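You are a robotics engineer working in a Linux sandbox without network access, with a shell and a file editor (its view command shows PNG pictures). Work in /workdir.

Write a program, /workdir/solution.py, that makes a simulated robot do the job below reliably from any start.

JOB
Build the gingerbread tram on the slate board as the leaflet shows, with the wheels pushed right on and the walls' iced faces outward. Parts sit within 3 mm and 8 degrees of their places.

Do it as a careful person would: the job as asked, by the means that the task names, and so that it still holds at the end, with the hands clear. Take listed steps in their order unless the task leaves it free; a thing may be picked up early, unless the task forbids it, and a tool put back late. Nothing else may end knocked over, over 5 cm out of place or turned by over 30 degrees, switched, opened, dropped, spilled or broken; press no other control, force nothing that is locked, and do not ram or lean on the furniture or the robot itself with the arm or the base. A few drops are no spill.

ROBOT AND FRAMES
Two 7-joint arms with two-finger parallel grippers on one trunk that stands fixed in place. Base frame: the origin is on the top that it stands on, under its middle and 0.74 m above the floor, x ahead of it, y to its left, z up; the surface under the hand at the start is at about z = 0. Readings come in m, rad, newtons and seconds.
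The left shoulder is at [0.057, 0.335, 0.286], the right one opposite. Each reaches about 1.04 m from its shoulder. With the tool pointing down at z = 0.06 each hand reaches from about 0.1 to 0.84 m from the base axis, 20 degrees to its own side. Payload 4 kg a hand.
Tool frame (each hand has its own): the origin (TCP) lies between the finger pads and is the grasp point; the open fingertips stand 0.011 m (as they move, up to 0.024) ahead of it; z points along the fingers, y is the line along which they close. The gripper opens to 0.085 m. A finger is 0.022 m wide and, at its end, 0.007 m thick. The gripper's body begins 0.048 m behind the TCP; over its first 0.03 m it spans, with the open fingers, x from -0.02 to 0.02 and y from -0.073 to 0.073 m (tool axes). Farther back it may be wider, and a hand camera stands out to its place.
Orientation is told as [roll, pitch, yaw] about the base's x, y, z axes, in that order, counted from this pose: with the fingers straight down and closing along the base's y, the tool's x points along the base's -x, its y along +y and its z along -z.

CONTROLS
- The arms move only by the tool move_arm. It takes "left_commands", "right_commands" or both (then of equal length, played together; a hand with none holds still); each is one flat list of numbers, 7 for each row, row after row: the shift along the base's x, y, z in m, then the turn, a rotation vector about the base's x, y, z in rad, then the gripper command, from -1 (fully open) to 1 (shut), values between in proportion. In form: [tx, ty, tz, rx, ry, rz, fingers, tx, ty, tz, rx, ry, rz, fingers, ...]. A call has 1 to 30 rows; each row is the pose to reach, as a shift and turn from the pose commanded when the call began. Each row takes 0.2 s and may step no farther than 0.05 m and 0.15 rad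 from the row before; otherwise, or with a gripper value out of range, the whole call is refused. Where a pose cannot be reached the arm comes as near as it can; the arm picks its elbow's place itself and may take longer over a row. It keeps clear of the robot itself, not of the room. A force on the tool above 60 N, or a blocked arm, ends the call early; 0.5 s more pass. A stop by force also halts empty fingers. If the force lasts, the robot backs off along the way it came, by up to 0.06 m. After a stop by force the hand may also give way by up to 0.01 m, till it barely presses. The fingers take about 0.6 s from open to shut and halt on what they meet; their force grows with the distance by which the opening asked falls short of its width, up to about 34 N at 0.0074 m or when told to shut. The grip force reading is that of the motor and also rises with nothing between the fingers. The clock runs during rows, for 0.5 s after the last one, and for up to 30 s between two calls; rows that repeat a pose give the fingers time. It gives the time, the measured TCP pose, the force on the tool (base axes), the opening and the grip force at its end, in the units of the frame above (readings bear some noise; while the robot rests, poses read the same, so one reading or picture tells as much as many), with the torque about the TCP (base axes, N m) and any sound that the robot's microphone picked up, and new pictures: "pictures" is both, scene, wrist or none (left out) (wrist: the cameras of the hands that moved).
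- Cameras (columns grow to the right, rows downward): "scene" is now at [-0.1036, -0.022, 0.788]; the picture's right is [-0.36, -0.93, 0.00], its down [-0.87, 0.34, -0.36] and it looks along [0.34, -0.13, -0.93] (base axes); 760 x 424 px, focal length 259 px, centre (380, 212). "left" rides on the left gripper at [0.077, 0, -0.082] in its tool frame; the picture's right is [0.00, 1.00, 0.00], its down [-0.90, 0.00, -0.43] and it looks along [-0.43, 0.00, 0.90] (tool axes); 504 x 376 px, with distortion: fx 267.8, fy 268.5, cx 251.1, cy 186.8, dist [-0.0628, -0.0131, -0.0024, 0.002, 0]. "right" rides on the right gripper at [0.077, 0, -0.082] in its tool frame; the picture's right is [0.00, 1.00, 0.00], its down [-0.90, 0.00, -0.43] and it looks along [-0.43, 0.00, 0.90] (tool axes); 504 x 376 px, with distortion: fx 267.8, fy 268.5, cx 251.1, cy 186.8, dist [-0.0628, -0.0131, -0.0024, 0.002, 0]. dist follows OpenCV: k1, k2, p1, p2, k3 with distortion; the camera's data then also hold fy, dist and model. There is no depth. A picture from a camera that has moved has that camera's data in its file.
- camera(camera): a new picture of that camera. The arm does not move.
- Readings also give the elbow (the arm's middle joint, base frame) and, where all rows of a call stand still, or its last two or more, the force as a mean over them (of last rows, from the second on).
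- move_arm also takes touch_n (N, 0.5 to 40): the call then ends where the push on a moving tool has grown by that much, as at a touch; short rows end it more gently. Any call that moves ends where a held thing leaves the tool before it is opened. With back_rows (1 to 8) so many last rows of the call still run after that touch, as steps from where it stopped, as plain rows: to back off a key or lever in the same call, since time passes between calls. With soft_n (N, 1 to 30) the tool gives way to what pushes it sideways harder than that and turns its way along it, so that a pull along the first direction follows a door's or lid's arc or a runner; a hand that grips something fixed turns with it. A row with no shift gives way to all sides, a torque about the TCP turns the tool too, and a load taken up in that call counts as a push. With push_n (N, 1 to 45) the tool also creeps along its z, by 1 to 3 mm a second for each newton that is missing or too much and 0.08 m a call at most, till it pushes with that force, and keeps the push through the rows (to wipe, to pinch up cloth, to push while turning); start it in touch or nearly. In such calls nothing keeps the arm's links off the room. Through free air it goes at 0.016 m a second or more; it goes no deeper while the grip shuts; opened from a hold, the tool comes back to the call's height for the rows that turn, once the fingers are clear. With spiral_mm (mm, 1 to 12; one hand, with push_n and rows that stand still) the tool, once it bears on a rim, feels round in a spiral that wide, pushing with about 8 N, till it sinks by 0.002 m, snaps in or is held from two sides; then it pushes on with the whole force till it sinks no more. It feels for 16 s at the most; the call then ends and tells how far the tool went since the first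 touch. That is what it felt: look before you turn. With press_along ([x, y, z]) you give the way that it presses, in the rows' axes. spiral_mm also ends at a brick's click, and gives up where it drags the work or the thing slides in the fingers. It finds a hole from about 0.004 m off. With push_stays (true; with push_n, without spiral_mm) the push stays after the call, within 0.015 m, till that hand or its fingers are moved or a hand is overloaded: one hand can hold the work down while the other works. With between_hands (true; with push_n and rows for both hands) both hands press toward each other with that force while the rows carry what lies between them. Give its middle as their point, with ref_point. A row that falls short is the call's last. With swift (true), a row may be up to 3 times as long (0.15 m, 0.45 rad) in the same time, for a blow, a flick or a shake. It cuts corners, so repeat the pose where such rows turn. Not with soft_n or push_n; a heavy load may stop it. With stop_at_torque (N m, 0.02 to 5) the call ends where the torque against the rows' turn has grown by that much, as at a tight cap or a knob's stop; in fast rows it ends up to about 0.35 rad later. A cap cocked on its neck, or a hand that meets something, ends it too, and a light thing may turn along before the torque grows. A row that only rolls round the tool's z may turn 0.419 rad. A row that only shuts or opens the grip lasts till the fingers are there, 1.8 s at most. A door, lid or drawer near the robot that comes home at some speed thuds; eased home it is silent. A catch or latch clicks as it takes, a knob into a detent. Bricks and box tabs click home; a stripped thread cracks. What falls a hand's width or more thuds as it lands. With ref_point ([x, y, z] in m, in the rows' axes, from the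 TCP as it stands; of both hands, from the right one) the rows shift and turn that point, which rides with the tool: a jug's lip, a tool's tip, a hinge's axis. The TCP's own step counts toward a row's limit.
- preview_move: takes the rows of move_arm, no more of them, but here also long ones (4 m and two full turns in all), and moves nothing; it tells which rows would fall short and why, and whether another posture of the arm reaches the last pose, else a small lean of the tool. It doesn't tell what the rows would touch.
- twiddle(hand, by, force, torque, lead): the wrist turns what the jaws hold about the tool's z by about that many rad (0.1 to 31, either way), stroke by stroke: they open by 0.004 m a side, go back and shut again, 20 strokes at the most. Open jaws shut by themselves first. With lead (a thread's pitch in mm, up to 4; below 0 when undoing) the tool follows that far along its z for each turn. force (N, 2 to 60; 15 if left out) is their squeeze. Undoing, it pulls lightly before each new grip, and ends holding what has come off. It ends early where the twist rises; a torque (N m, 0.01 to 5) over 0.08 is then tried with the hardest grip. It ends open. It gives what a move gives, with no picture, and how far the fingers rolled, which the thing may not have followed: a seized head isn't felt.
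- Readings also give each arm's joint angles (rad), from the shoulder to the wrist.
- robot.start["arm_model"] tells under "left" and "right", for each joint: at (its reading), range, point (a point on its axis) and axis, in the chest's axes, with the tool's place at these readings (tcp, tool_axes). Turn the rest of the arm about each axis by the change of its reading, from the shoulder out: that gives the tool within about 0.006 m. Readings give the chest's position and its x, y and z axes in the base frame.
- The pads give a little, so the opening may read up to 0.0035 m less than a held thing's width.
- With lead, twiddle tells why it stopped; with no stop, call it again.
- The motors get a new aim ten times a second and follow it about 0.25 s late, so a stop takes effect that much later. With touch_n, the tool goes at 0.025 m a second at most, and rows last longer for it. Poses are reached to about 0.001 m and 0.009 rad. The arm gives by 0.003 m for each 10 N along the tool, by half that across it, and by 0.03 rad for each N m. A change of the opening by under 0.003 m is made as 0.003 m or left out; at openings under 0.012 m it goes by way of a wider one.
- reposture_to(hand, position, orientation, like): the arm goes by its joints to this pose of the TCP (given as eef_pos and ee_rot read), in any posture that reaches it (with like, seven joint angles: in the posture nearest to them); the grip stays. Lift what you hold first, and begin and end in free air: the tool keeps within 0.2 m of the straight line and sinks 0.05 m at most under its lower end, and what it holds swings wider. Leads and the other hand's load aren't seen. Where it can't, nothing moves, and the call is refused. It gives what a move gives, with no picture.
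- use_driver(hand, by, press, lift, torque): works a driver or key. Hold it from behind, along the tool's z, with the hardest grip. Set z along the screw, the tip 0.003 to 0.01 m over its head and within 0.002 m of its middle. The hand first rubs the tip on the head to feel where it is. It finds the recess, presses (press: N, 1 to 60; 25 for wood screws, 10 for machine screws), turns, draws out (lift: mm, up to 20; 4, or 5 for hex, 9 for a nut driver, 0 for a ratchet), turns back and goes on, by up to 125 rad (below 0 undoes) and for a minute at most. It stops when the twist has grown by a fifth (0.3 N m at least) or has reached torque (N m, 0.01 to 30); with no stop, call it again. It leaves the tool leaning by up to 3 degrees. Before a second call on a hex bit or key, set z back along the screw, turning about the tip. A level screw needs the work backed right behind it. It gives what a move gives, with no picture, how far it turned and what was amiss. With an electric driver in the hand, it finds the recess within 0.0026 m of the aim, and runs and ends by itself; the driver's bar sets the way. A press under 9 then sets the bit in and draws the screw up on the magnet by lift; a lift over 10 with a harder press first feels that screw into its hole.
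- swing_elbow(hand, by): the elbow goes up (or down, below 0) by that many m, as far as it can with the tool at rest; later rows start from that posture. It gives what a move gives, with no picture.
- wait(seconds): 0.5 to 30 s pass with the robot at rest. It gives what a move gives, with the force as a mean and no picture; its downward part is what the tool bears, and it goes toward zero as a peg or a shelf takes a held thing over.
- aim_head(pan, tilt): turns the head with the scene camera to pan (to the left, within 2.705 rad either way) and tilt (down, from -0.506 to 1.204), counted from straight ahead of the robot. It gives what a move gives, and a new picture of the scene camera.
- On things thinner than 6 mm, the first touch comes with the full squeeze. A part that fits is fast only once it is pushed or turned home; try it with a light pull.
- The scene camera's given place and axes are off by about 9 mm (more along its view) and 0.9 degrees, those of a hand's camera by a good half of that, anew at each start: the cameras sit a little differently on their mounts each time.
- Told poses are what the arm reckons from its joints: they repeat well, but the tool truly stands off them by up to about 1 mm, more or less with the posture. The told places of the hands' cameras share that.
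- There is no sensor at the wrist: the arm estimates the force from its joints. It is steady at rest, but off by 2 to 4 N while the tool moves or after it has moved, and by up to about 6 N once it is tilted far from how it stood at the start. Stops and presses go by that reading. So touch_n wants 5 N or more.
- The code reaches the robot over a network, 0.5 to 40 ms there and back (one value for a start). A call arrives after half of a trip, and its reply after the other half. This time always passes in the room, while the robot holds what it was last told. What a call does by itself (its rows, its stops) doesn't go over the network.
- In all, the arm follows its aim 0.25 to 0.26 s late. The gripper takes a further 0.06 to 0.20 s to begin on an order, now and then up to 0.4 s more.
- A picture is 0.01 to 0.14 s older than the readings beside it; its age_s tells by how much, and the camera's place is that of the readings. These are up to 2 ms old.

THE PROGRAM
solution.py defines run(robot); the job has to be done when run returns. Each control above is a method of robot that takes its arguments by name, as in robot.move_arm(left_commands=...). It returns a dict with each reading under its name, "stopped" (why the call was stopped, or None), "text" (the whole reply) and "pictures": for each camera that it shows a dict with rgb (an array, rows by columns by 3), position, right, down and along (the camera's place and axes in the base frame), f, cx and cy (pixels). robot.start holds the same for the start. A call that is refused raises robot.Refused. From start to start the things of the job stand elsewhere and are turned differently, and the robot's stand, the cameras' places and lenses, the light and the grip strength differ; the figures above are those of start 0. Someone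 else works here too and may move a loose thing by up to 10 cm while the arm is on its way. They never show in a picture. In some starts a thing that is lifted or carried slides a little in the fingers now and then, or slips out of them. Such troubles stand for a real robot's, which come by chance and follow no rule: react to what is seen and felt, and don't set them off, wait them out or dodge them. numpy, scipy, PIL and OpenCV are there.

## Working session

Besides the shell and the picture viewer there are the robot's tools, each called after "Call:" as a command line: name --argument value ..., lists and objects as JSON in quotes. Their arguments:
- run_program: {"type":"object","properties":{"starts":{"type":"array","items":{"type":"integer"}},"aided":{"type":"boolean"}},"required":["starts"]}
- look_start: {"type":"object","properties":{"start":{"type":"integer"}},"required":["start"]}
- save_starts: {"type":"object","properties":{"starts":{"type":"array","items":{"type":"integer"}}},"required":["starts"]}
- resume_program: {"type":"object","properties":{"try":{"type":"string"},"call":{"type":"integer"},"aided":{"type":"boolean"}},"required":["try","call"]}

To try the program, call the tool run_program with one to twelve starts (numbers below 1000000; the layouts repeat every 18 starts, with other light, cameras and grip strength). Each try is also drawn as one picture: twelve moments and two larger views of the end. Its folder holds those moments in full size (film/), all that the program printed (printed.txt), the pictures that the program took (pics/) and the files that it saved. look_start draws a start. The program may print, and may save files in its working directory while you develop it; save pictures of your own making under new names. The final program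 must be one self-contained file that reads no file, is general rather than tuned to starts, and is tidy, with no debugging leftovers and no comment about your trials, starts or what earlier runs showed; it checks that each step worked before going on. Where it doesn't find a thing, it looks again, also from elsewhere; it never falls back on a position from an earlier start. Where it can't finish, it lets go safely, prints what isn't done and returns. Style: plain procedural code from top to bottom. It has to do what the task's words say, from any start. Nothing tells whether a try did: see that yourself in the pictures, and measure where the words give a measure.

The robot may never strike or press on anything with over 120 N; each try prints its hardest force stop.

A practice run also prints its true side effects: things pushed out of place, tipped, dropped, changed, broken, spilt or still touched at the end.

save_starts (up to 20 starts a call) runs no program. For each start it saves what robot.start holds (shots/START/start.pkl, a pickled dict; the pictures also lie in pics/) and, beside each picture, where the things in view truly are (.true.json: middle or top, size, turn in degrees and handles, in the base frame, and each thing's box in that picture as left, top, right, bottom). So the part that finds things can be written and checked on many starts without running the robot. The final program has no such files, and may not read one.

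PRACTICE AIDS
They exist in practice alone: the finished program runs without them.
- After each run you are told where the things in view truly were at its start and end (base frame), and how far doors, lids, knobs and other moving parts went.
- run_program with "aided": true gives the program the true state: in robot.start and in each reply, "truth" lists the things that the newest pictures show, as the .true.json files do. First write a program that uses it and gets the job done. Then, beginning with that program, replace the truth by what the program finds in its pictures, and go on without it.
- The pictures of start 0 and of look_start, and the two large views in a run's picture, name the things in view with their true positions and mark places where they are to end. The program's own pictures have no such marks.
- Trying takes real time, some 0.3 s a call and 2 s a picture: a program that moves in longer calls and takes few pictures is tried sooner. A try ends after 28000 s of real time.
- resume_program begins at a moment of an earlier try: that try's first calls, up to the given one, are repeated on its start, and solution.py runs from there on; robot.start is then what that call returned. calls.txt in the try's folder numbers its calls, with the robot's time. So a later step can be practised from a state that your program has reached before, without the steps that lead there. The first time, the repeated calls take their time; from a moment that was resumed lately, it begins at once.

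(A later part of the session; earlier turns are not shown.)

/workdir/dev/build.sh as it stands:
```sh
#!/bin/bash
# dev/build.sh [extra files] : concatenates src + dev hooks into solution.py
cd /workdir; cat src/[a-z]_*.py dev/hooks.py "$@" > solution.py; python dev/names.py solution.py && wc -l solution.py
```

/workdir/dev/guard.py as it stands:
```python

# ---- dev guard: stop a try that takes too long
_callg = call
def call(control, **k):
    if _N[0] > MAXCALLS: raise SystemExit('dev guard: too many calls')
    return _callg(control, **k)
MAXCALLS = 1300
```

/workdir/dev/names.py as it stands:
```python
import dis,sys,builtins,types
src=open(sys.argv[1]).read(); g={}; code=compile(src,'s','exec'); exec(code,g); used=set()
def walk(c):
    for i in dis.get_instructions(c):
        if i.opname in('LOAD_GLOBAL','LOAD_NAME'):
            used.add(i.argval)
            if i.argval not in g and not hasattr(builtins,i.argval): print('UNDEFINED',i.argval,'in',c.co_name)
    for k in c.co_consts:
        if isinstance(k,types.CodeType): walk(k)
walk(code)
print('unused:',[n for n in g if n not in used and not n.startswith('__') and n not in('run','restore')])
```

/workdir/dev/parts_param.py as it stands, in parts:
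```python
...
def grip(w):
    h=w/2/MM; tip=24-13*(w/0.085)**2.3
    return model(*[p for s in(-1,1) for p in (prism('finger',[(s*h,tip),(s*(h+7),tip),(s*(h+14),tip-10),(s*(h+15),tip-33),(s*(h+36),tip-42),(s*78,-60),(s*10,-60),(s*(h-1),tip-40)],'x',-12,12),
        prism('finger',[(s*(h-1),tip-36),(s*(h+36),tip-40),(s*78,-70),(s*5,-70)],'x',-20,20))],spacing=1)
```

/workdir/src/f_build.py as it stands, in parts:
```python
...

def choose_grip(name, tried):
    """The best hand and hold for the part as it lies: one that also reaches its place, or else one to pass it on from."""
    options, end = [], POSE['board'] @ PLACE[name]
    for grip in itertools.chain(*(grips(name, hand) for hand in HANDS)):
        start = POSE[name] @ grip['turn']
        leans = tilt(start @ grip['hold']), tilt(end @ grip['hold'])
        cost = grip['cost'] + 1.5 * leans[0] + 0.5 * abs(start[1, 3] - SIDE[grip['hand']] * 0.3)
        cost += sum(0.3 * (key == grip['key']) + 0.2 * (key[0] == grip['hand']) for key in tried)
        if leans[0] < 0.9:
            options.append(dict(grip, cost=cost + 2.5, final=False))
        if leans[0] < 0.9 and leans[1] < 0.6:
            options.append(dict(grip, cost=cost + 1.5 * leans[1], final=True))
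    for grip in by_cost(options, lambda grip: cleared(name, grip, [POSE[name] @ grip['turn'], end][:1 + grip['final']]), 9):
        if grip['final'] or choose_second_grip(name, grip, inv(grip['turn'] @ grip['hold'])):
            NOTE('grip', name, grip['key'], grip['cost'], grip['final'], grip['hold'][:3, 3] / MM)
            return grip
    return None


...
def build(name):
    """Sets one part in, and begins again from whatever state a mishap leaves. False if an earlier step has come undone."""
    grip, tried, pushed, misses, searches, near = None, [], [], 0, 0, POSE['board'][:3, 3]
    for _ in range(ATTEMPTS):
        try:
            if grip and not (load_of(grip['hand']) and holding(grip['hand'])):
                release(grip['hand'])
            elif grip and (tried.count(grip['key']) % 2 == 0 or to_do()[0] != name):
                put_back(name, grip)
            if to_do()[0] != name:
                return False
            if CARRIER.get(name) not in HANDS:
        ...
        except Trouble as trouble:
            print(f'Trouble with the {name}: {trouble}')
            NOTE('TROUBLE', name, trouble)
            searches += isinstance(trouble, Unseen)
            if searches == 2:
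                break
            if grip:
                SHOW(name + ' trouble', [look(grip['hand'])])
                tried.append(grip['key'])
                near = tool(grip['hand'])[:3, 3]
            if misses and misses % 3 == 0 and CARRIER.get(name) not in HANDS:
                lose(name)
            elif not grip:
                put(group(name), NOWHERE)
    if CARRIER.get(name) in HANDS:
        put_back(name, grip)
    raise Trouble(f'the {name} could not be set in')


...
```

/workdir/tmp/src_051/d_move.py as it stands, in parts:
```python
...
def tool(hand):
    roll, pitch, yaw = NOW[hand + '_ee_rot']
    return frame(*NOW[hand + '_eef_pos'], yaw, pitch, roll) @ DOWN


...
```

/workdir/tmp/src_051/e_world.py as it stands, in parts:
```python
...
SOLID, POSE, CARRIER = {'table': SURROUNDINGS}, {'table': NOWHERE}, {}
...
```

Call:
run_program --starts '[2,4,12,15,16,0]' --aided true

```text
start 2: the program ran to its end; ended at 514 s after 120 calls; force stops 0; side effects: none; picture: runs/053_start2/film.png
truly, at the start (base frame, m): slate board middle [0.391, -0.077, 0.03], turned 132.0 degrees; chocolate wheel middle [0.23, 0.17, 0.02], turned -72.0 degrees; chocolate wheel middle [0.278, 0.185, 0.02], turned -72.0 degrees; chocolate wheel middle [0.251, 0.103, 0.02], turned -72.0 degrees; chocolate wheel middle [0.299, 0.118, 0.02], turned -72.0 degrees; gingerbread floor middle [0.192, -0.284, 0.012], turned -101.0 degrees; gingerbread end wall middle [0.409, 0.276, 0.053], turned -97.0 degrees; gingerbread end wall middle [0.394, 0.156, 0.053], turned -97.0 degrees; gingerbread side wall middle [0.482, -0.358, 0.036], turned -75.0 degrees; gingerbread side wall middle [0.533, -0.345, 0.036], turned -75.0 degrees; gingerbread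 roof middle [0.37, -0.445, 0.01], turned -90.0 degrees; marzipan sign middle [0.502, 0.097, 0.009], turned 126.0 degrees; marzipan sign middle [0.147, -0.024, 0.009], turned 49.0 degrees; chocolate pantograph middle [0.25, 0.34, 0.033], turned -53.0 degrees; biscuit holder middle [0.507, -0.352, 0.01], turned -75.0 degrees; leaflet middle [0.657, 0.027, 0.133], turned -82.0 degrees
truly, at the end (base frame, m): slate board middle [0.391, -0.077, 0.03], turned 132.0 degrees; chocolate wheel middle [0.23, 0.17, 0.02], turned -72.0 degrees; chocolate wheel middle [0.278, 0.185, 0.02], turned -72.0 degrees; chocolate wheel middle [0.251, 0.103, 0.02], turned -72.0 degrees; chocolate wheel middle [0.299, 0.118, 0.02], turned -72.0 degrees; gingerbread floor middle [0.192, -0.284, 0.012], turned -101.0 degrees; gingerbread end wall middle [0.409, 0.276, 0.053], turned -97.0 degrees; gingerbread end wall middle [0.394, 0.156, 0.053], turned -97.0 degrees; gingerbread side wall middle [0.482, -0.358, 0.036], turned -75.0 degrees; gingerbread side wall middle [0.533, -0.345, 0.036], turned -75.0 degrees; gingerbread roof middle [0.37, -0.445, 0.01], turned -90.0 degrees; marzipan sign middle [0.502, 0.097, 0.009], turned 126.0 degrees; marzipan sign middle [0.147, -0.024, 0.009], turned 49.0 degrees; chocolate pantograph middle [0.25, 0.34, 0.033], turned -53.0 degrees; biscuit holder middle [0.25, 0.34, 0.01], turned -53.0 degrees
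Not done: wheel 1, wheel 2, wheel 3, wheel 4, floor, end wall 1, end wall 2, side wall 1, side wall 2, roof, sign 1, sign 2, pantograph

start 4: the program ran to its end; ended at 338 s after 75 calls; force stops 0; side effects: none; picture: runs/053_start4/film.png
truly, at the start (base frame, m): slate board middle [0.379, 0.029, 0.03], turned -86.0 degrees; chocolate wheel middle [0.281, 0.298, 0.02], turned -113.0 degrees; chocolate wheel middle [0.327, 0.279, 0.02], turned -113.0 degrees; chocolate wheel middle [0.254, 0.233, 0.02], turned -113.0 degrees; chocolate wheel middle [0.3, 0.214, 0.02], turned -113.0 degrees; gingerbread floor middle [0.177, -0.216, 0.012], turned 11.0 degrees; gingerbread end wall middle [0.43, 0.378, 0.053], turned -104.0 degrees; gingerbread end wall middle [0.401, 0.262, 0.053], turned -104.0 degrees; gingerbread side wall middle [0.418, -0.246, 0.036], turned -87.0 degrees; gingerbread side wall middle [0.47, -0.243, 0.036], turned -87.0 degrees; gingerbread roof middle [0.345, -0.241, 0.01], turned -95.0 degrees; marzipan sign middle [0.199, 0.158, 0.009], turned 90.0 degrees; marzipan sign middle [0.214, 0.101, 0.009], turned -117.0 degrees; chocolate pantograph middle [0.214, 0.406, 0.033], turned -108.0 degrees; biscuit holder middle [0.415, 0.32, 0.011], turned -104.0 degrees; biscuit holder middle [0.291, 0.256, 0.006], turned -113.0 degrees
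truly, at the end (base frame, m): slate board middle [0.379, 0.029, 0.03], turned -86.0 degrees; chocolate wheel middle [0.281, 0.298, 0.02], turned -113.0 degrees; chocolate wheel middle [0.327, 0.279, 0.02], turned -113.0 degrees; chocolate wheel middle [0.254, 0.233, 0.02], turned -113.0 degrees; chocolate wheel middle [0.3, 0.214, 0.02], turned -113.0 degrees; gingerbread floor middle [0.177, -0.216, 0.012], turned 11.0 degrees; gingerbread end wall middle [0.43, 0.378, 0.053], turned -104.0 degrees; gingerbread end wall middle [0.401, 0.262, 0.053], turned -104.0 degrees; gingerbread side wall middle [0.418, -0.246, 0.036], turned -87.0 degrees; gingerbread side wall middle [0.47, -0.243, 0.036], turned -87.0 degrees; gingerbread roof middle [0.345, -0.241, 0.01], turned -95.0 degrees; marzipan sign middle [0.199, 0.158, 0.009], turned 90.0 degrees; marzipan sign middle [0.214, 0.101, 0.009], turned -117.0 degrees; chocolate pantograph middle [0.214, 0.406, 0.033], turned -108.0 degrees; biscuit holder middle [0.214, 0.406, 0.01], turned -108.0 degrees
Not done: wheel 1, wheel 2, wheel 3, wheel 4, floor, end wall 1, end wall 2, side wall 1, side wall 2, roof, sign 1, sign 2, pantograph

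start 12: the program ran to its end; ended at 395 s after 102 calls; force stops 0; side effects: none; picture: runs/053_start12/film.png
truly, at the start (base frame, m): slate board middle [0.346, -0.066, 0.03], turned -86.0 degrees; chocolate wheel middle [0.265, 0.214, 0.02], turned -103.0 degrees; chocolate wheel middle [0.313, 0.203, 0.02], turned -103.0 degrees; chocolate wheel middle [0.249, 0.146, 0.02], turned -103.0 degrees; chocolate wheel middle [0.298, 0.134, 0.02], turned -103.0 degrees; gingerbread floor middle [0.16, -0.04, 0.012], turned -76.0 degrees; gingerbread end wall middle [0.416, 0.289, 0.053], turned -54.0 degrees; gingerbread end wall middle [0.488, 0.192, 0.053], turned -54.0 degrees; gingerbread side wall middle [0.478, -0.286, 0.036], turned -76.0 degrees; gingerbread side wall middle [0.529, -0.273, 0.036], turned -76.0 degrees; gingerbread roof middle [0.348, -0.329, 0.01], turned -88.0 degrees; marzipan sign middle [0.175, 0.09, 0.009], turned 111.0 degrees; marzipan sign middle [0.479, -0.109, 0.009], turned 136.0 degrees; chocolate pantograph middle [0.313, 0.335, 0.033], turned -120.0 degrees; biscuit holder middle [0.503, -0.28, 0.01], turned -76.0 degrees; leaflet middle [0.683, -0.029, 0.133], turned -90.0 degrees
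truly, at the end (base frame, m): slate board middle [0.346, -0.066, 0.03], turned -86.0 degrees; chocolate wheel middle [0.265, 0.214, 0.02], turned -103.0 degrees; chocolate wheel middle [0.313, 0.203, 0.02], turned -103.0 degrees; chocolate wheel middle [0.249, 0.146, 0.02], turned -103.0 degrees; chocolate wheel middle [0.298, 0.134, 0.02], turned -103.0 degrees; gingerbread floor middle [0.16, -0.04, 0.012], turned -76.0 degrees; gingerbread end wall middle [0.416, 0.289, 0.053], turned -54.0 degrees; gingerbread end wall middle [0.488, 0.192, 0.053], turned -54.0 degrees; gingerbread side wall middle [0.478, -0.286, 0.036], turned -76.0 degrees; gingerbread side wall middle [0.529, -0.273, 0.036], turned -76.0 degrees; gingerbread roof middle [0.348, -0.329, 0.01], turned -88.0 degrees; marzipan sign middle [0.175, 0.09, 0.009], turned 111.0 degrees; marzipan sign middle [0.479, -0.109, 0.009], turned 136.0 degrees; chocolate pantograph middle [0.313, 0.335, 0.033], turned -120.0 degrees; biscuit holder middle [0.313, 0.335, 0.01], turned -120.0 degrees
Not done: wheel 1, wheel 2, wheel 3, wheel 4, floor, end wall 1, end wall 2, side wall 1, side wall 2, roof, sign 1, sign 2, pantograph

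start 15: the program ran to its end; ended at 502 s after 98 calls; force stops 0; side effects: none; picture: runs/053_start15/film.png
truly, at the start (base frame, m): slate board middle [0.362, -0.038, 0.03], turned -85.0 degrees; chocolate wheel middle [0.25, 0.225, 0.02], turned -120.0 degrees; chocolate wheel middle [0.293, 0.2, 0.02], turned -120.0 degrees; chocolate wheel middle [0.215, 0.164, 0.02], turned -120.0 degrees; chocolate wheel middle [0.259, 0.14, 0.02], turned -120.0 degrees; gingerbread floor middle [0.184, -0.136, 0.012], turned -112.0 degrees; gingerbread end wall middle [0.401, 0.283, 0.053], turned -64.0 degrees; gingerbread end wall middle [0.455, 0.176, 0.053], turned -64.0 degrees; gingerbread side wall middle [0.444, -0.32, 0.036], turned -105.0 degrees; gingerbread side wall middle [0.495, -0.333, 0.036], turned -105.0 degrees; gingerbread roof middle [0.325, -0.331, 0.01], turned -100.0 degrees; marzipan sign middle [0.174, 0.004, 0.009], turned 34.0 degrees; marzipan sign middle [0.471, -0.089, 0.009], turned 51.0 degrees; chocolate pantograph middle [0.307, 0.343, 0.033], turned -58.0 degrees; biscuit holder middle [0.428, 0.229, 0.011], turned -64.0 degrees; leaflet middle [0.681, 0.042, 0.133], turned -85.0 degrees
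truly, at the end (base frame, m): slate board middle [0.362, -0.038, 0.03], turned -85.0 degrees; chocolate wheel middle [0.25, 0.225, 0.02], turned -120.0 degrees; chocolate wheel middle [0.293, 0.2, 0.02], turned -120.0 degrees; chocolate wheel middle [0.215, 0.164, 0.02], turned -120.0 degrees; chocolate wheel middle [0.259, 0.14, 0.02], turned -120.0 degrees; gingerbread floor middle [0.184, -0.136, 0.012], turned -112.0 degrees; gingerbread end wall middle [0.401, 0.283, 0.053], turned -64.0 degrees; gingerbread end wall middle [0.455, 0.176, 0.053], turned -64.0 degrees; gingerbread side wall middle [0.444, -0.32, 0.036], turned -105.0 degrees; gingerbread side wall middle [0.495, -0.333, 0.036], turned -105.0 degrees; gingerbread roof middle [0.325, -0.331, 0.01], turned -100.0 degrees; marzipan sign middle [0.174, 0.004, 0.009], turned 34.0 degrees; marzipan sign middle [0.471, -0.089, 0.009], turned 51.0 degrees; chocolate pantograph middle [0.307, 0.343, 0.033], turned -58.0 degrees; toothpick cup middle [0.26, 0.845, 0.031], turned -90.0 degrees; biscuit holder middle [0.307, 0.343, 0.01], turned -58.0 degrees
Not done: wheel 1, wheel 2, wheel 3, wheel 4, floor, end wall 1, end wall 2, side wall 1, side wall 2, roof, sign 1, sign 2, pantograph

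start 16: the program ran to its end; ended at 784 s after 170 calls; force stops 0; side effects: none; picture: runs/053_start16/film.png
truly, at the start (base frame, m): slate board middle [0.433, 0.042, 0.03], turned -1.0 degrees; chocolate wheel middle [0.26, 0.31, 0.02], turned -90.0 degrees; chocolate wheel middle [0.31, 0.31, 0.02], turned -90.0 degrees; chocolate wheel middle [0.26, 0.24, 0.02], turned -90.0 degrees; chocolate wheel middle [0.31, 0.24, 0.02], turned -90.0 degrees; gingerbread floor middle [0.224, -0.104, 0.012], turned -95.0 degrees; gingerbread end wall middle [0.449, 0.279, 0.053], turned -121.0 degrees; gingerbread end wall middle [0.388, 0.176, 0.053], turned -121.0 degrees; gingerbread side wall middle [0.475, -0.158, 0.036], turned -79.0 degrees; gingerbread side wall middle [0.526, -0.149, 0.036], turned -79.0 degrees; gingerbread roof middle [0.364, -0.342, 0.01], turned 88.0 degrees; marzipan sign middle [0.245, 0.121, 0.009], turned -19.0 degrees; marzipan sign middle [0.091, -0.015, 0.009], turned 117.0 degrees; chocolate pantograph middle [0.208, 0.419, 0.033], turned -114.0 degrees; biscuit holder middle [0.418, 0.228, 0.011], turned -121.0 degrees; biscuit holder middle [0.285, 0.275, 0.006], turned -90.0 degrees
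truly, at the end (base frame, m): slate board middle [0.433, 0.042, 0.03], turned -1.0 degrees; chocolate wheel middle [0.26, 0.31, 0.02], turned -90.0 degrees; chocolate wheel middle [0.31, 0.31, 0.02], turned -90.0 degrees; chocolate wheel middle [0.26, 0.24, 0.02], turned -90.0 degrees; chocolate wheel middle [0.31, 0.24, 0.02], turned -90.0 degrees; gingerbread floor middle [0.224, -0.104, 0.012], turned -95.0 degrees; gingerbread end wall middle [0.449, 0.279, 0.053], turned -121.0 degrees; gingerbread end wall middle [0.388, 0.176, 0.053], turned -121.0 degrees; gingerbread side wall middle [0.475, -0.158, 0.036], turned -79.0 degrees; gingerbread side wall middle [0.526, -0.149, 0.036], turned -79.0 degrees; gingerbread roof middle [0.364, -0.342, 0.01], turned 88.0 degrees; marzipan sign middle [0.245, 0.121, 0.009], turned -19.0 degrees; marzipan sign middle [0.093, -0.014, 0.009], turned 116.0 degrees; chocolate pantograph middle [0.208, 0.419, 0.033], turned -114.0 degrees; biscuit holder middle [0.208, 0.419, 0.01], turned -114.0 degrees
Not done: wheel 1, wheel 2, wheel 3, wheel 4, floor, end wall 1, end wall 2, side wall 1, side wall 2, roof, sign 1, sign 2, pantograph

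start 0: the program ran to its end; ended at 565 s after 107 calls; force stops 0; side effects: none; picture: runs/053_start0/film.png
truly, at the start (base frame, m): slate board middle [0.375, -0.054, 0.03], turned -84.0 degrees; chocolate wheel middle [0.173, 0.218, 0.02], turned -123.0 degrees; chocolate wheel middle [0.215, 0.191, 0.02], turned -123.0 degrees; chocolate wheel middle [0.135, 0.16, 0.02], turned -123.0 degrees; chocolate wheel middle [0.177, 0.132, 0.02], turned -123.0 degrees; gingerbread floor middle [0.234, -0.25, 0.012], turned -170.0 degrees; gingerbread end wall middle [0.393, 0.294, 0.053], turned -87.0 degrees; gingerbread end wall middle [0.399, 0.174, 0.053], turned -87.0 degrees; gingerbread side wall middle [0.481, -0.315, 0.036], turned -107.0 degrees; gingerbread side wall middle [0.53, -0.33, 0.036], turned -107.0 degrees; gingerbread roof middle [0.384, -0.282, 0.01], turned -88.0 degrees; marzipan sign middle [0.468, 0.118, 0.009], turned 36.0 degrees; marzipan sign middle [0.231, -0.061, 0.009], turned -65.0 degrees; chocolate pantograph middle [0.316, 0.2, 0.033], turned -107.0 degrees; biscuit holder middle [0.396, 0.234, 0.011], turned -87.0 degrees; biscuit holder middle [0.316, 0.2, 0.01], turned -107.0 degrees
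truly, at the end (base frame, m): slate board middle [0.375, -0.054, 0.03], turned -84.0 degrees; chocolate wheel middle [0.173, 0.218, 0.02], turned -123.0 degrees; chocolate wheel middle [0.215, 0.191, 0.02], turned -123.0 degrees; chocolate wheel middle [0.135, 0.16, 0.02], turned -123.0 degrees; chocolate wheel middle [0.177, 0.132, 0.02], turned -123.0 degrees; gingerbread floor middle [0.234, -0.25, 0.012], turned -170.0 degrees; gingerbread end wall middle [0.393, 0.294, 0.053], turned -87.0 degrees; gingerbread end wall middle [0.399, 0.174, 0.053], turned -87.0 degrees; gingerbread side wall middle [0.481, -0.315, 0.036], turned -107.0 degrees; gingerbread side wall middle [0.53, -0.33, 0.036], turned -107.0 degrees; gingerbread roof middle [0.384, -0.282, 0.01], turned -88.0 degrees; marzipan sign middle [0.468, 0.118, 0.009], turned 36.0 degrees; marzipan sign middle [0.231, -0.061, 0.009], turned -65.0 degrees; chocolate pantograph middle [0.316, 0.2, 0.033], turned -107.0 degrees
Not done: wheel 1, wheel 2, wheel 3, wheel 4, floor, end wall 1, end wall 2, side wall 1, side wall 2, roof, sign 1, sign 2, pantograph
```

```bash
cd /workdir; cp tmp/solution_052.py solution.py; for d in runs/053_*; do echo == $d; grep -E "RESULT|TROUBLE|REFUSED|preview" $d/log.txt | sed -E 's/ +/ /g' | cut -c1-230; done
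```

```text
== runs/053_start0
[58 210/254] REFUSED reposture_to right [ -2.98 124.22 270. ] [ 1.64 0.96 -0.04 1.17 -0.05 1.53 -0.15] from [-0.843, 0.04, 0.126, 1.649, -0.007, 1.452, -0.969] it found no way there; nothing moved
[60 217/256] REFUSED reposture_to right [ -2.98 124.22 270. ] [ 1.64 0.96 -0.04 1.17 -0.05 1.53 -0.15] from [1.229, 0.171, 1.044, 1.578, -0.145, 1.482, -2.817] it found no way there; nothing moved
[67 224/259] preview right hand would fall short: row 6, 7, 8, 9 (row 6: the arm would meet the other arm; short by 0.013 m and 0.087 rad; no clear posture reaches the last pose from here; it does with the tool turned by 
[67 224/259] TROUBLE travel the right arm cannot get there [1.477, 0.677, 0.134, 1.084, -0.009, 1.784, -0.86]
[75 266/326] RESULT OK 1 sign 4 [-6.73 74.9 ] 175.657 (('right', 0, 1, 15, 0, 180), True)
[84 324/418] RESULT OK 0 sign 4 [ -8.53 -223.55] 149.405 (('left', 0, 0, 330, 0, 180), True)
[93 380/491] RESULT OK 0 roof 4 [ 8.51 170.82] 10.563 (('right', 0, 0, 15, 0, 180), True)
[96 416/561] preview left hand would fall short: row 3, 4 (row 3: the arm would meet the robot's body; short by 0.046 m and 0.0 rad; another posture of the arm reaches the last pose)
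[96 416/561] TROUBLE travel the left arm cannot get there [1.1, 0.621, -0.469, 1.316, -0.075, 1.656, -0.73]
[98 443/644] preview left hand would fall short: row 3, 4 (row 3: the arm would meet the robot's body; short by 0.046 m and 0.0 rad; another posture of the arm reaches the last pose)
[98 443/644] TROUBLE travel the left arm cannot get there [1.1, 0.621, -0.469, 1.316, -0.075, 1.656, -0.73]
[100 469/719] preview left hand would fall short: row 4, 5 (row 4: the arm would meet the robot's body; short by 0.046 m and 0.0 rad; another posture of the arm reaches the last pose)
[100 469/719] TROUBLE travel the left arm cannot get there [1.1, 0.621, -0.469, 1.316, -0.075, 1.656, -0.73]
[102 498/802] preview left hand would fall short: row 3, 4 (row 3: the arm would meet the robot's body; short by 0.046 m and 0.0 rad; another posture of the arm reaches the last pose)
[102 498/802] TROUBLE travel the left arm cannot get there [1.1, 0.621, -0.469, 1.316, -0.075, 1.656, -0.73]
[104 529/898] preview left hand would fall short: row 4, 5 (row 4: the arm would meet the robot's body; short by 0.046 m and 0.0 rad; another posture of the arm reaches the last pose)
[104 529/898] TROUBLE travel the left arm cannot get there [1.1, 0.621, -0.469, 1.316, -0.075, 1.656, -0.73]
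[106 559/953] preview left hand would fall short: row 3, 4 (row 3: the arm would meet the robot's body; short by 0.046 m and 0.0 rad; another posture of the arm reaches the last pose)
[106 559/953] TROUBLE travel the left arm cannot get there [1.1, 0.621, -0.469, 1.316, -0.075, 1.656, -0.73]
[106 559/953] RESULT FAIL 6 sign 4 [-16.56 -77.46] 133.516 (('left', 1, 1, 30, 0, 180), True)
== runs/053_start12
[65 239/276] RESULT OK 0 floor 4 [ 39.15 145.45] 53.927 (('right', 0, 0, 15, 0, 180), True)
[73 264/293] RESULT OK 0 floor 4 [ 89.25 154.36] 105.317 (('right', 0, 0, 0, 0, 180), True)
[81 304/310] RESULT OK 0 sign 4 [ 86.03 235.54] 100.343 (('right', 1, 1, 15, 0, 180), True)
[82 304/931] REFUSED reposture_to right [-163.74 -226.02 270. ] [-2.75 0.74 0.29 2.15 0.42 0.91 -2.72] from [0.67, 0.082, -0.094, 1.798, 0.005, 1.264, 2.374] it found no way there; nothing moved
[91 369/943] REFUSED reposture_to right [ 300. -100. 300.] [ 0.7 0.08 -0.06 1.8 0.01 1.26 2.38] from [-2.246, 0.133, 0.77, 2.218, 0.447, 1.429, -2.539] it found no way there; nothing moved
[92 369/943] REFUSED reposture_to right [ 400. -200. 360.] [ 1.26 0.18 1.09 1.58 -0.16 1.48 -2.8 ] from [-2.246, 0.133, 0.77, 2.218, 0.447, 1.429, -2.539] it found no way there; nothing moved
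[93 369/944] REFUSED reposture_to right [ 300. -100. 300.] [ 0.7 0.08 -0.06 1.8 0.01 1.26 2.38] from [-2.246, 0.133, 0.77, 2.218, 0.447, 1.429, -2.539] it found no way there; nothing moved
[101 386/949] RESULT OK 0 roof 4 [ -49.63 -177.66] 51.924 (('right', 1, 1, 45, -8.3, 0), False)
== runs/053_start15
[60 231/396] RESULT OK 0 sign 4 [-39.15 204.35] 157.270 (('right', 1, 1, 30, 0, 0), True)
[70 308/561] RESULT OK 0 floor 4 [ -39.29 -123.68] 23.873 (('right', 1, 1, 15, 0, 0), True)
[78 358/616] RESULT OK 0 sign 4 [ 59.33 187.5 ] 49.458 (('right', 0, 1, 15, 0, 180), True)
[87 400/658] RESULT OK 0 sign 4 [ 55.28 -202.6 ] 105.629 (('left', 1, 1, 0, 0, 0), True)
[97 492/924] RESULT OK 0 roof 4 [-53.4 169.17] 168.240 (('left', 0, 1, 330, 0, 0), True)
== runs/053_start16
[114 422/420] TROUBLE down short of the part stopped in row 3 (right hand): the force on the tool changed by as much as was asked; the commanded pose now lies on the row's line, as far along as the tool got [0.665, 0.764, -0.469, 
[124 462/450] RESULT OK 1 floor 4 [ 47.87 -75.34] 12.325 (('left', 2, 1, 330, 11.5, 180), True)
[135 551/762] RESULT OK 0 roof 4 [-20.12 229.08] 108.257 (('right', 0, 1, 15, 0, 0), True)
[143 600/816] RESULT OK 0 sign 4 [ 58.07 184.72] 43.353 (('right', 0, 1, 15, 0, 180), True)
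[151 641/871] RESULT OK 0 sign 4 [ 28.35 105.54] 56.818 (('right', 1, 1, 345, 0, 0), True)
[159 687/978] RESULT OK 0 sign 4 [-41.68 218.32] 52.490 (('right', 0, 0, 330, 0, 180), True)
[169 773/1047] RESULT OK 0 floor 4 [ 3.02 -209.31] 6.572 (('left', 2, 0, 15, 0, 0), True)
== runs/053_start2
[77 279/258] RESULT OK 0 sign 4 [ 23.01 -68.19] 34.530 (('left', 0, 1, 30, 0, 180), True)
[85 316/290] RESULT OK 0 floor 4 [ 61.82 -138.13] 139.474 (('left', 2, 0, 0, 0, 0), True)
[93 334/309] RESULT OK 0 sign 4 [ 89.01 -95.58] 80.499 (('left', 0, 0, 0, 0, 180), True)
[101 375/400] RESULT OK 0 roof 4 [78.76 85.39] 141.317 (('left', 1, 1, 30, -8.3, 0), True)
[109 427/761] RESULT OK 0 floor 4 [ 7.26 -162.34] 69.938 (('left', 0, 0, 15, 0, 0), True)
[119 503/973] RESULT OK 0 roof 4 [-31.66 125.31] 23.714 (('left', 0, 1, 15, 0, 0), True)
== runs/053_start4
[66 276/715] RESULT OK 0 roof 4 [ -47.19 -200.81] 74.842 (('right', 1, 0, 15, -8.3, 0), True)
[74 328/910] RESULT OK 0 roof 4 [ 31.6 162.56] 98.319 (('right', 0, 1, 0, 0, 0), True)
```

```bash
cd /workdir; cat dev/x7.py; python - <<'E'
p='src/f_build.py'; s=open(p).read()
def rep(a,b):
    global s
    assert s.count(a)==1, a
    s=s.replace(a,b)
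rep('''def choose_grip(name, tried):
    """The best hand and hold for the part as it lies: one that also reaches its place, or else one to pass it on from."""
''','''def choose_grip(name, tried, barred):
    """The best hand and hold for the part as it lies: one that also reaches its place, or else one to pass it on from.

    It shuns the grips that were tried, and the ways round in which a hand could not get there."""
''')
rep('''for key in tried)
''','''for key in tried)
        cost += sum(hand == grip['hand'] and facing @ (start @ grip['hold'])[:3, 0] > 0.8 for hand, facing in barred)
''')
rep('''    grip, tried, pushed, misses, searches, near = None, [], [], 0, 0, POSE['board'][:3, 3]
''','''    grip, misses, searches, near = None, 0, 0, POSE['board'][:3, 3]
    tried, barred, pushed = [], [], []
''')
rep('choose_grip(name, tried)\n','choose_grip(name, tried, barred)\n')
rep('''                tried.append(grip['key'])
                near = tool(grip['hand'])[:3, 3]
''','''                tried.append(grip['key'])
            if grip and not misses:
                near = tool(grip['hand'])[:3, 3]
            elif grip and isinstance(trouble, Refusal):
                barred.append((grip['hand'], (POSE[name] @ grip['turn'] @ grip['hold'])[:3, 0]))
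''')
open(p,'w').write(s)
E
sed -n '/^def build/,/^def finish/p' src/f_build.py
```

```text
# ---- drop harness: opens the fingers at a random point of some carries
ATTEMPTS = 7
CHANCE = {'wheel': 0.2, 'floor': 0.4, 'end wall': 0.3, 'side wall': 0.3, 'roof': 0.5, 'sign': 0.4, 'pantograph': 0.7}
_H = {'plan': {}, 'truth': {}}
_call7 = call
def call(control, **k):
    hand = k.get('hand') or ('left' if 'left_commands' in k else 'right')
    load = load_of(hand) if control in ('move_arm', 'reposture_to') else []
    if load and _H['plan'].get(load[0]):
        _H['plan'][load[0]] -= 1
        if _H['plan'][load[0]] == 0:
            u = _H['rng'].uniform(0.15, 1)
            if control == 'move_arm':
                rows = np.reshape(k[hand + '_commands'], (-1, 7)); rows = rows[:max(1, int(round(u * len(rows))))]
                _call7(control, **{hand + '_commands': rows.ravel().tolist()})
            else:
                p = np.array(k['position']) * u + tool(hand)[:3, 3] * (1 - u)
                try: _call7(control, **dict(k, position=p.tolist()))
                except Refusal: pass
            for w in (min(NOW[hand + '_grip_width'] + 7 * MM, .085), OPENING[hand]):
                _call7('move_arm', **{hand + '_commands': [0, 0, 0, 0, 0, 0, float(1 - 2 * w / FULLY_OPEN)] * 3})
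            NOTE('DROP', load[0], control, tool(hand)[:3, 3] / MM, 'board', place(inv(POSE['board']), tool(hand)[:3, 3]) / MM)
            AIM[hand] = tool(hand); NOW['stopped'] = 'the held thing left the tool (harness)'
            return NOW['stopped']
    return _call7(control, **k)
_run7 = run
def run(robot):
    _H['rng'] = rng = np.random.default_rng(int(robot.start['pictures']['scene']['rgb'].sum()))
    for name, _, _ in STEPS:
        n = int(rng.choice([1, 2, 2, 3, 3, 3, 4, 4, 5, 5, 6, 6]))
        if rng.random() < CHANCE[kind(name)]: _H['plan'][name] = n
    _run7(robot)
_push7 = push
def push(hand, home, out, distance, force):
    name = load_of(hand)[0]
    if distance < 0 and _H['rng'].random() < SHORT:
        NOTE('DROP short', name)
        _push7(hand, home, out, min(5 * MM, (tool(hand) - home)[:3, 3] @ out), force)
        return 0
    return _push7(hand, home, out, distance, force)
SHORT = 0.1
def build(name):
    """Sets one part in, and begins again from whatever state a mishap leaves. False if an earlier step has come undone."""
    grip, misses, searches, near = None, 0, 0, POSE['board'][:3, 3]
    tried, barred, pushed = [], [], []
    for _ in range(ATTEMPTS):
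        try:
            if grip and not (load_of(grip['hand']) and holding(grip['hand'])):
                release(grip['hand'])
            elif grip and (tried.count(grip['key']) % 2 == 0 or to_do()[0] != name):
                put_back(name, grip)
            if to_do()[0] != name:
                return False
            if CARRIER.get(name) not in HANDS:
                grip, misses = None, misses + 1
                just_seen = locate(name, near)
                near = POSE[name][:3, 3]
                if just_seen and is_home(name):
                    return True
                grip = choose_grip(name, tried, barred)
                if not grip:
                    push_clear(name, pushed)
                    raise Trouble(f'the {name} was hemmed in')
                pick(name, grip, just_seen)
                misses = 0
            if not grip['final']:
                grip = hand_over(name, grip)
            insert(name, grip['hand'])
            release(grip['hand'])
            fault = check(name, grip['hand'])
            if 2 * MM < fault < np.inf:
                fault = check(name, press(name))
            if fault < 3 * MM:
                return True
            lose(name)
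            raise Trouble(f'the {name} does not sit in its place')
        except Trouble as trouble:
            print(f'Trouble with the {name}: {trouble}')
            NOTE('TROUBLE', name, trouble)
            searches += isinstance(trouble, Unseen)
            if searches == 2:
                break
            if grip:
                SHOW(name + ' trouble', [look(grip['hand'])])
                tried.append(grip['key'])
            if grip and not misses:
                near = tool(grip['hand'])[:3, 3]
            elif grip and isinstance(trouble, Refusal):
                barred.append((grip['hand'], (POSE[name] @ grip['turn'] @ grip['hold'])[:3, 0]))
            if misses and misses % 3 == 0 and CARRIER.get(name) not in HANDS:
                lose(name)
            elif not grip:
                put(group(name), NOWHERE)
    if CARRIER.get(name) in HANDS:
        put_back(name, grip)
    raise Trouble(f'the {name} could not be set in')


def finish():
```

```bash
cd /workdir; dev/build.sh dev/x7.py dev/guard.py
```

```text
unused: []
1981 solution.py
```

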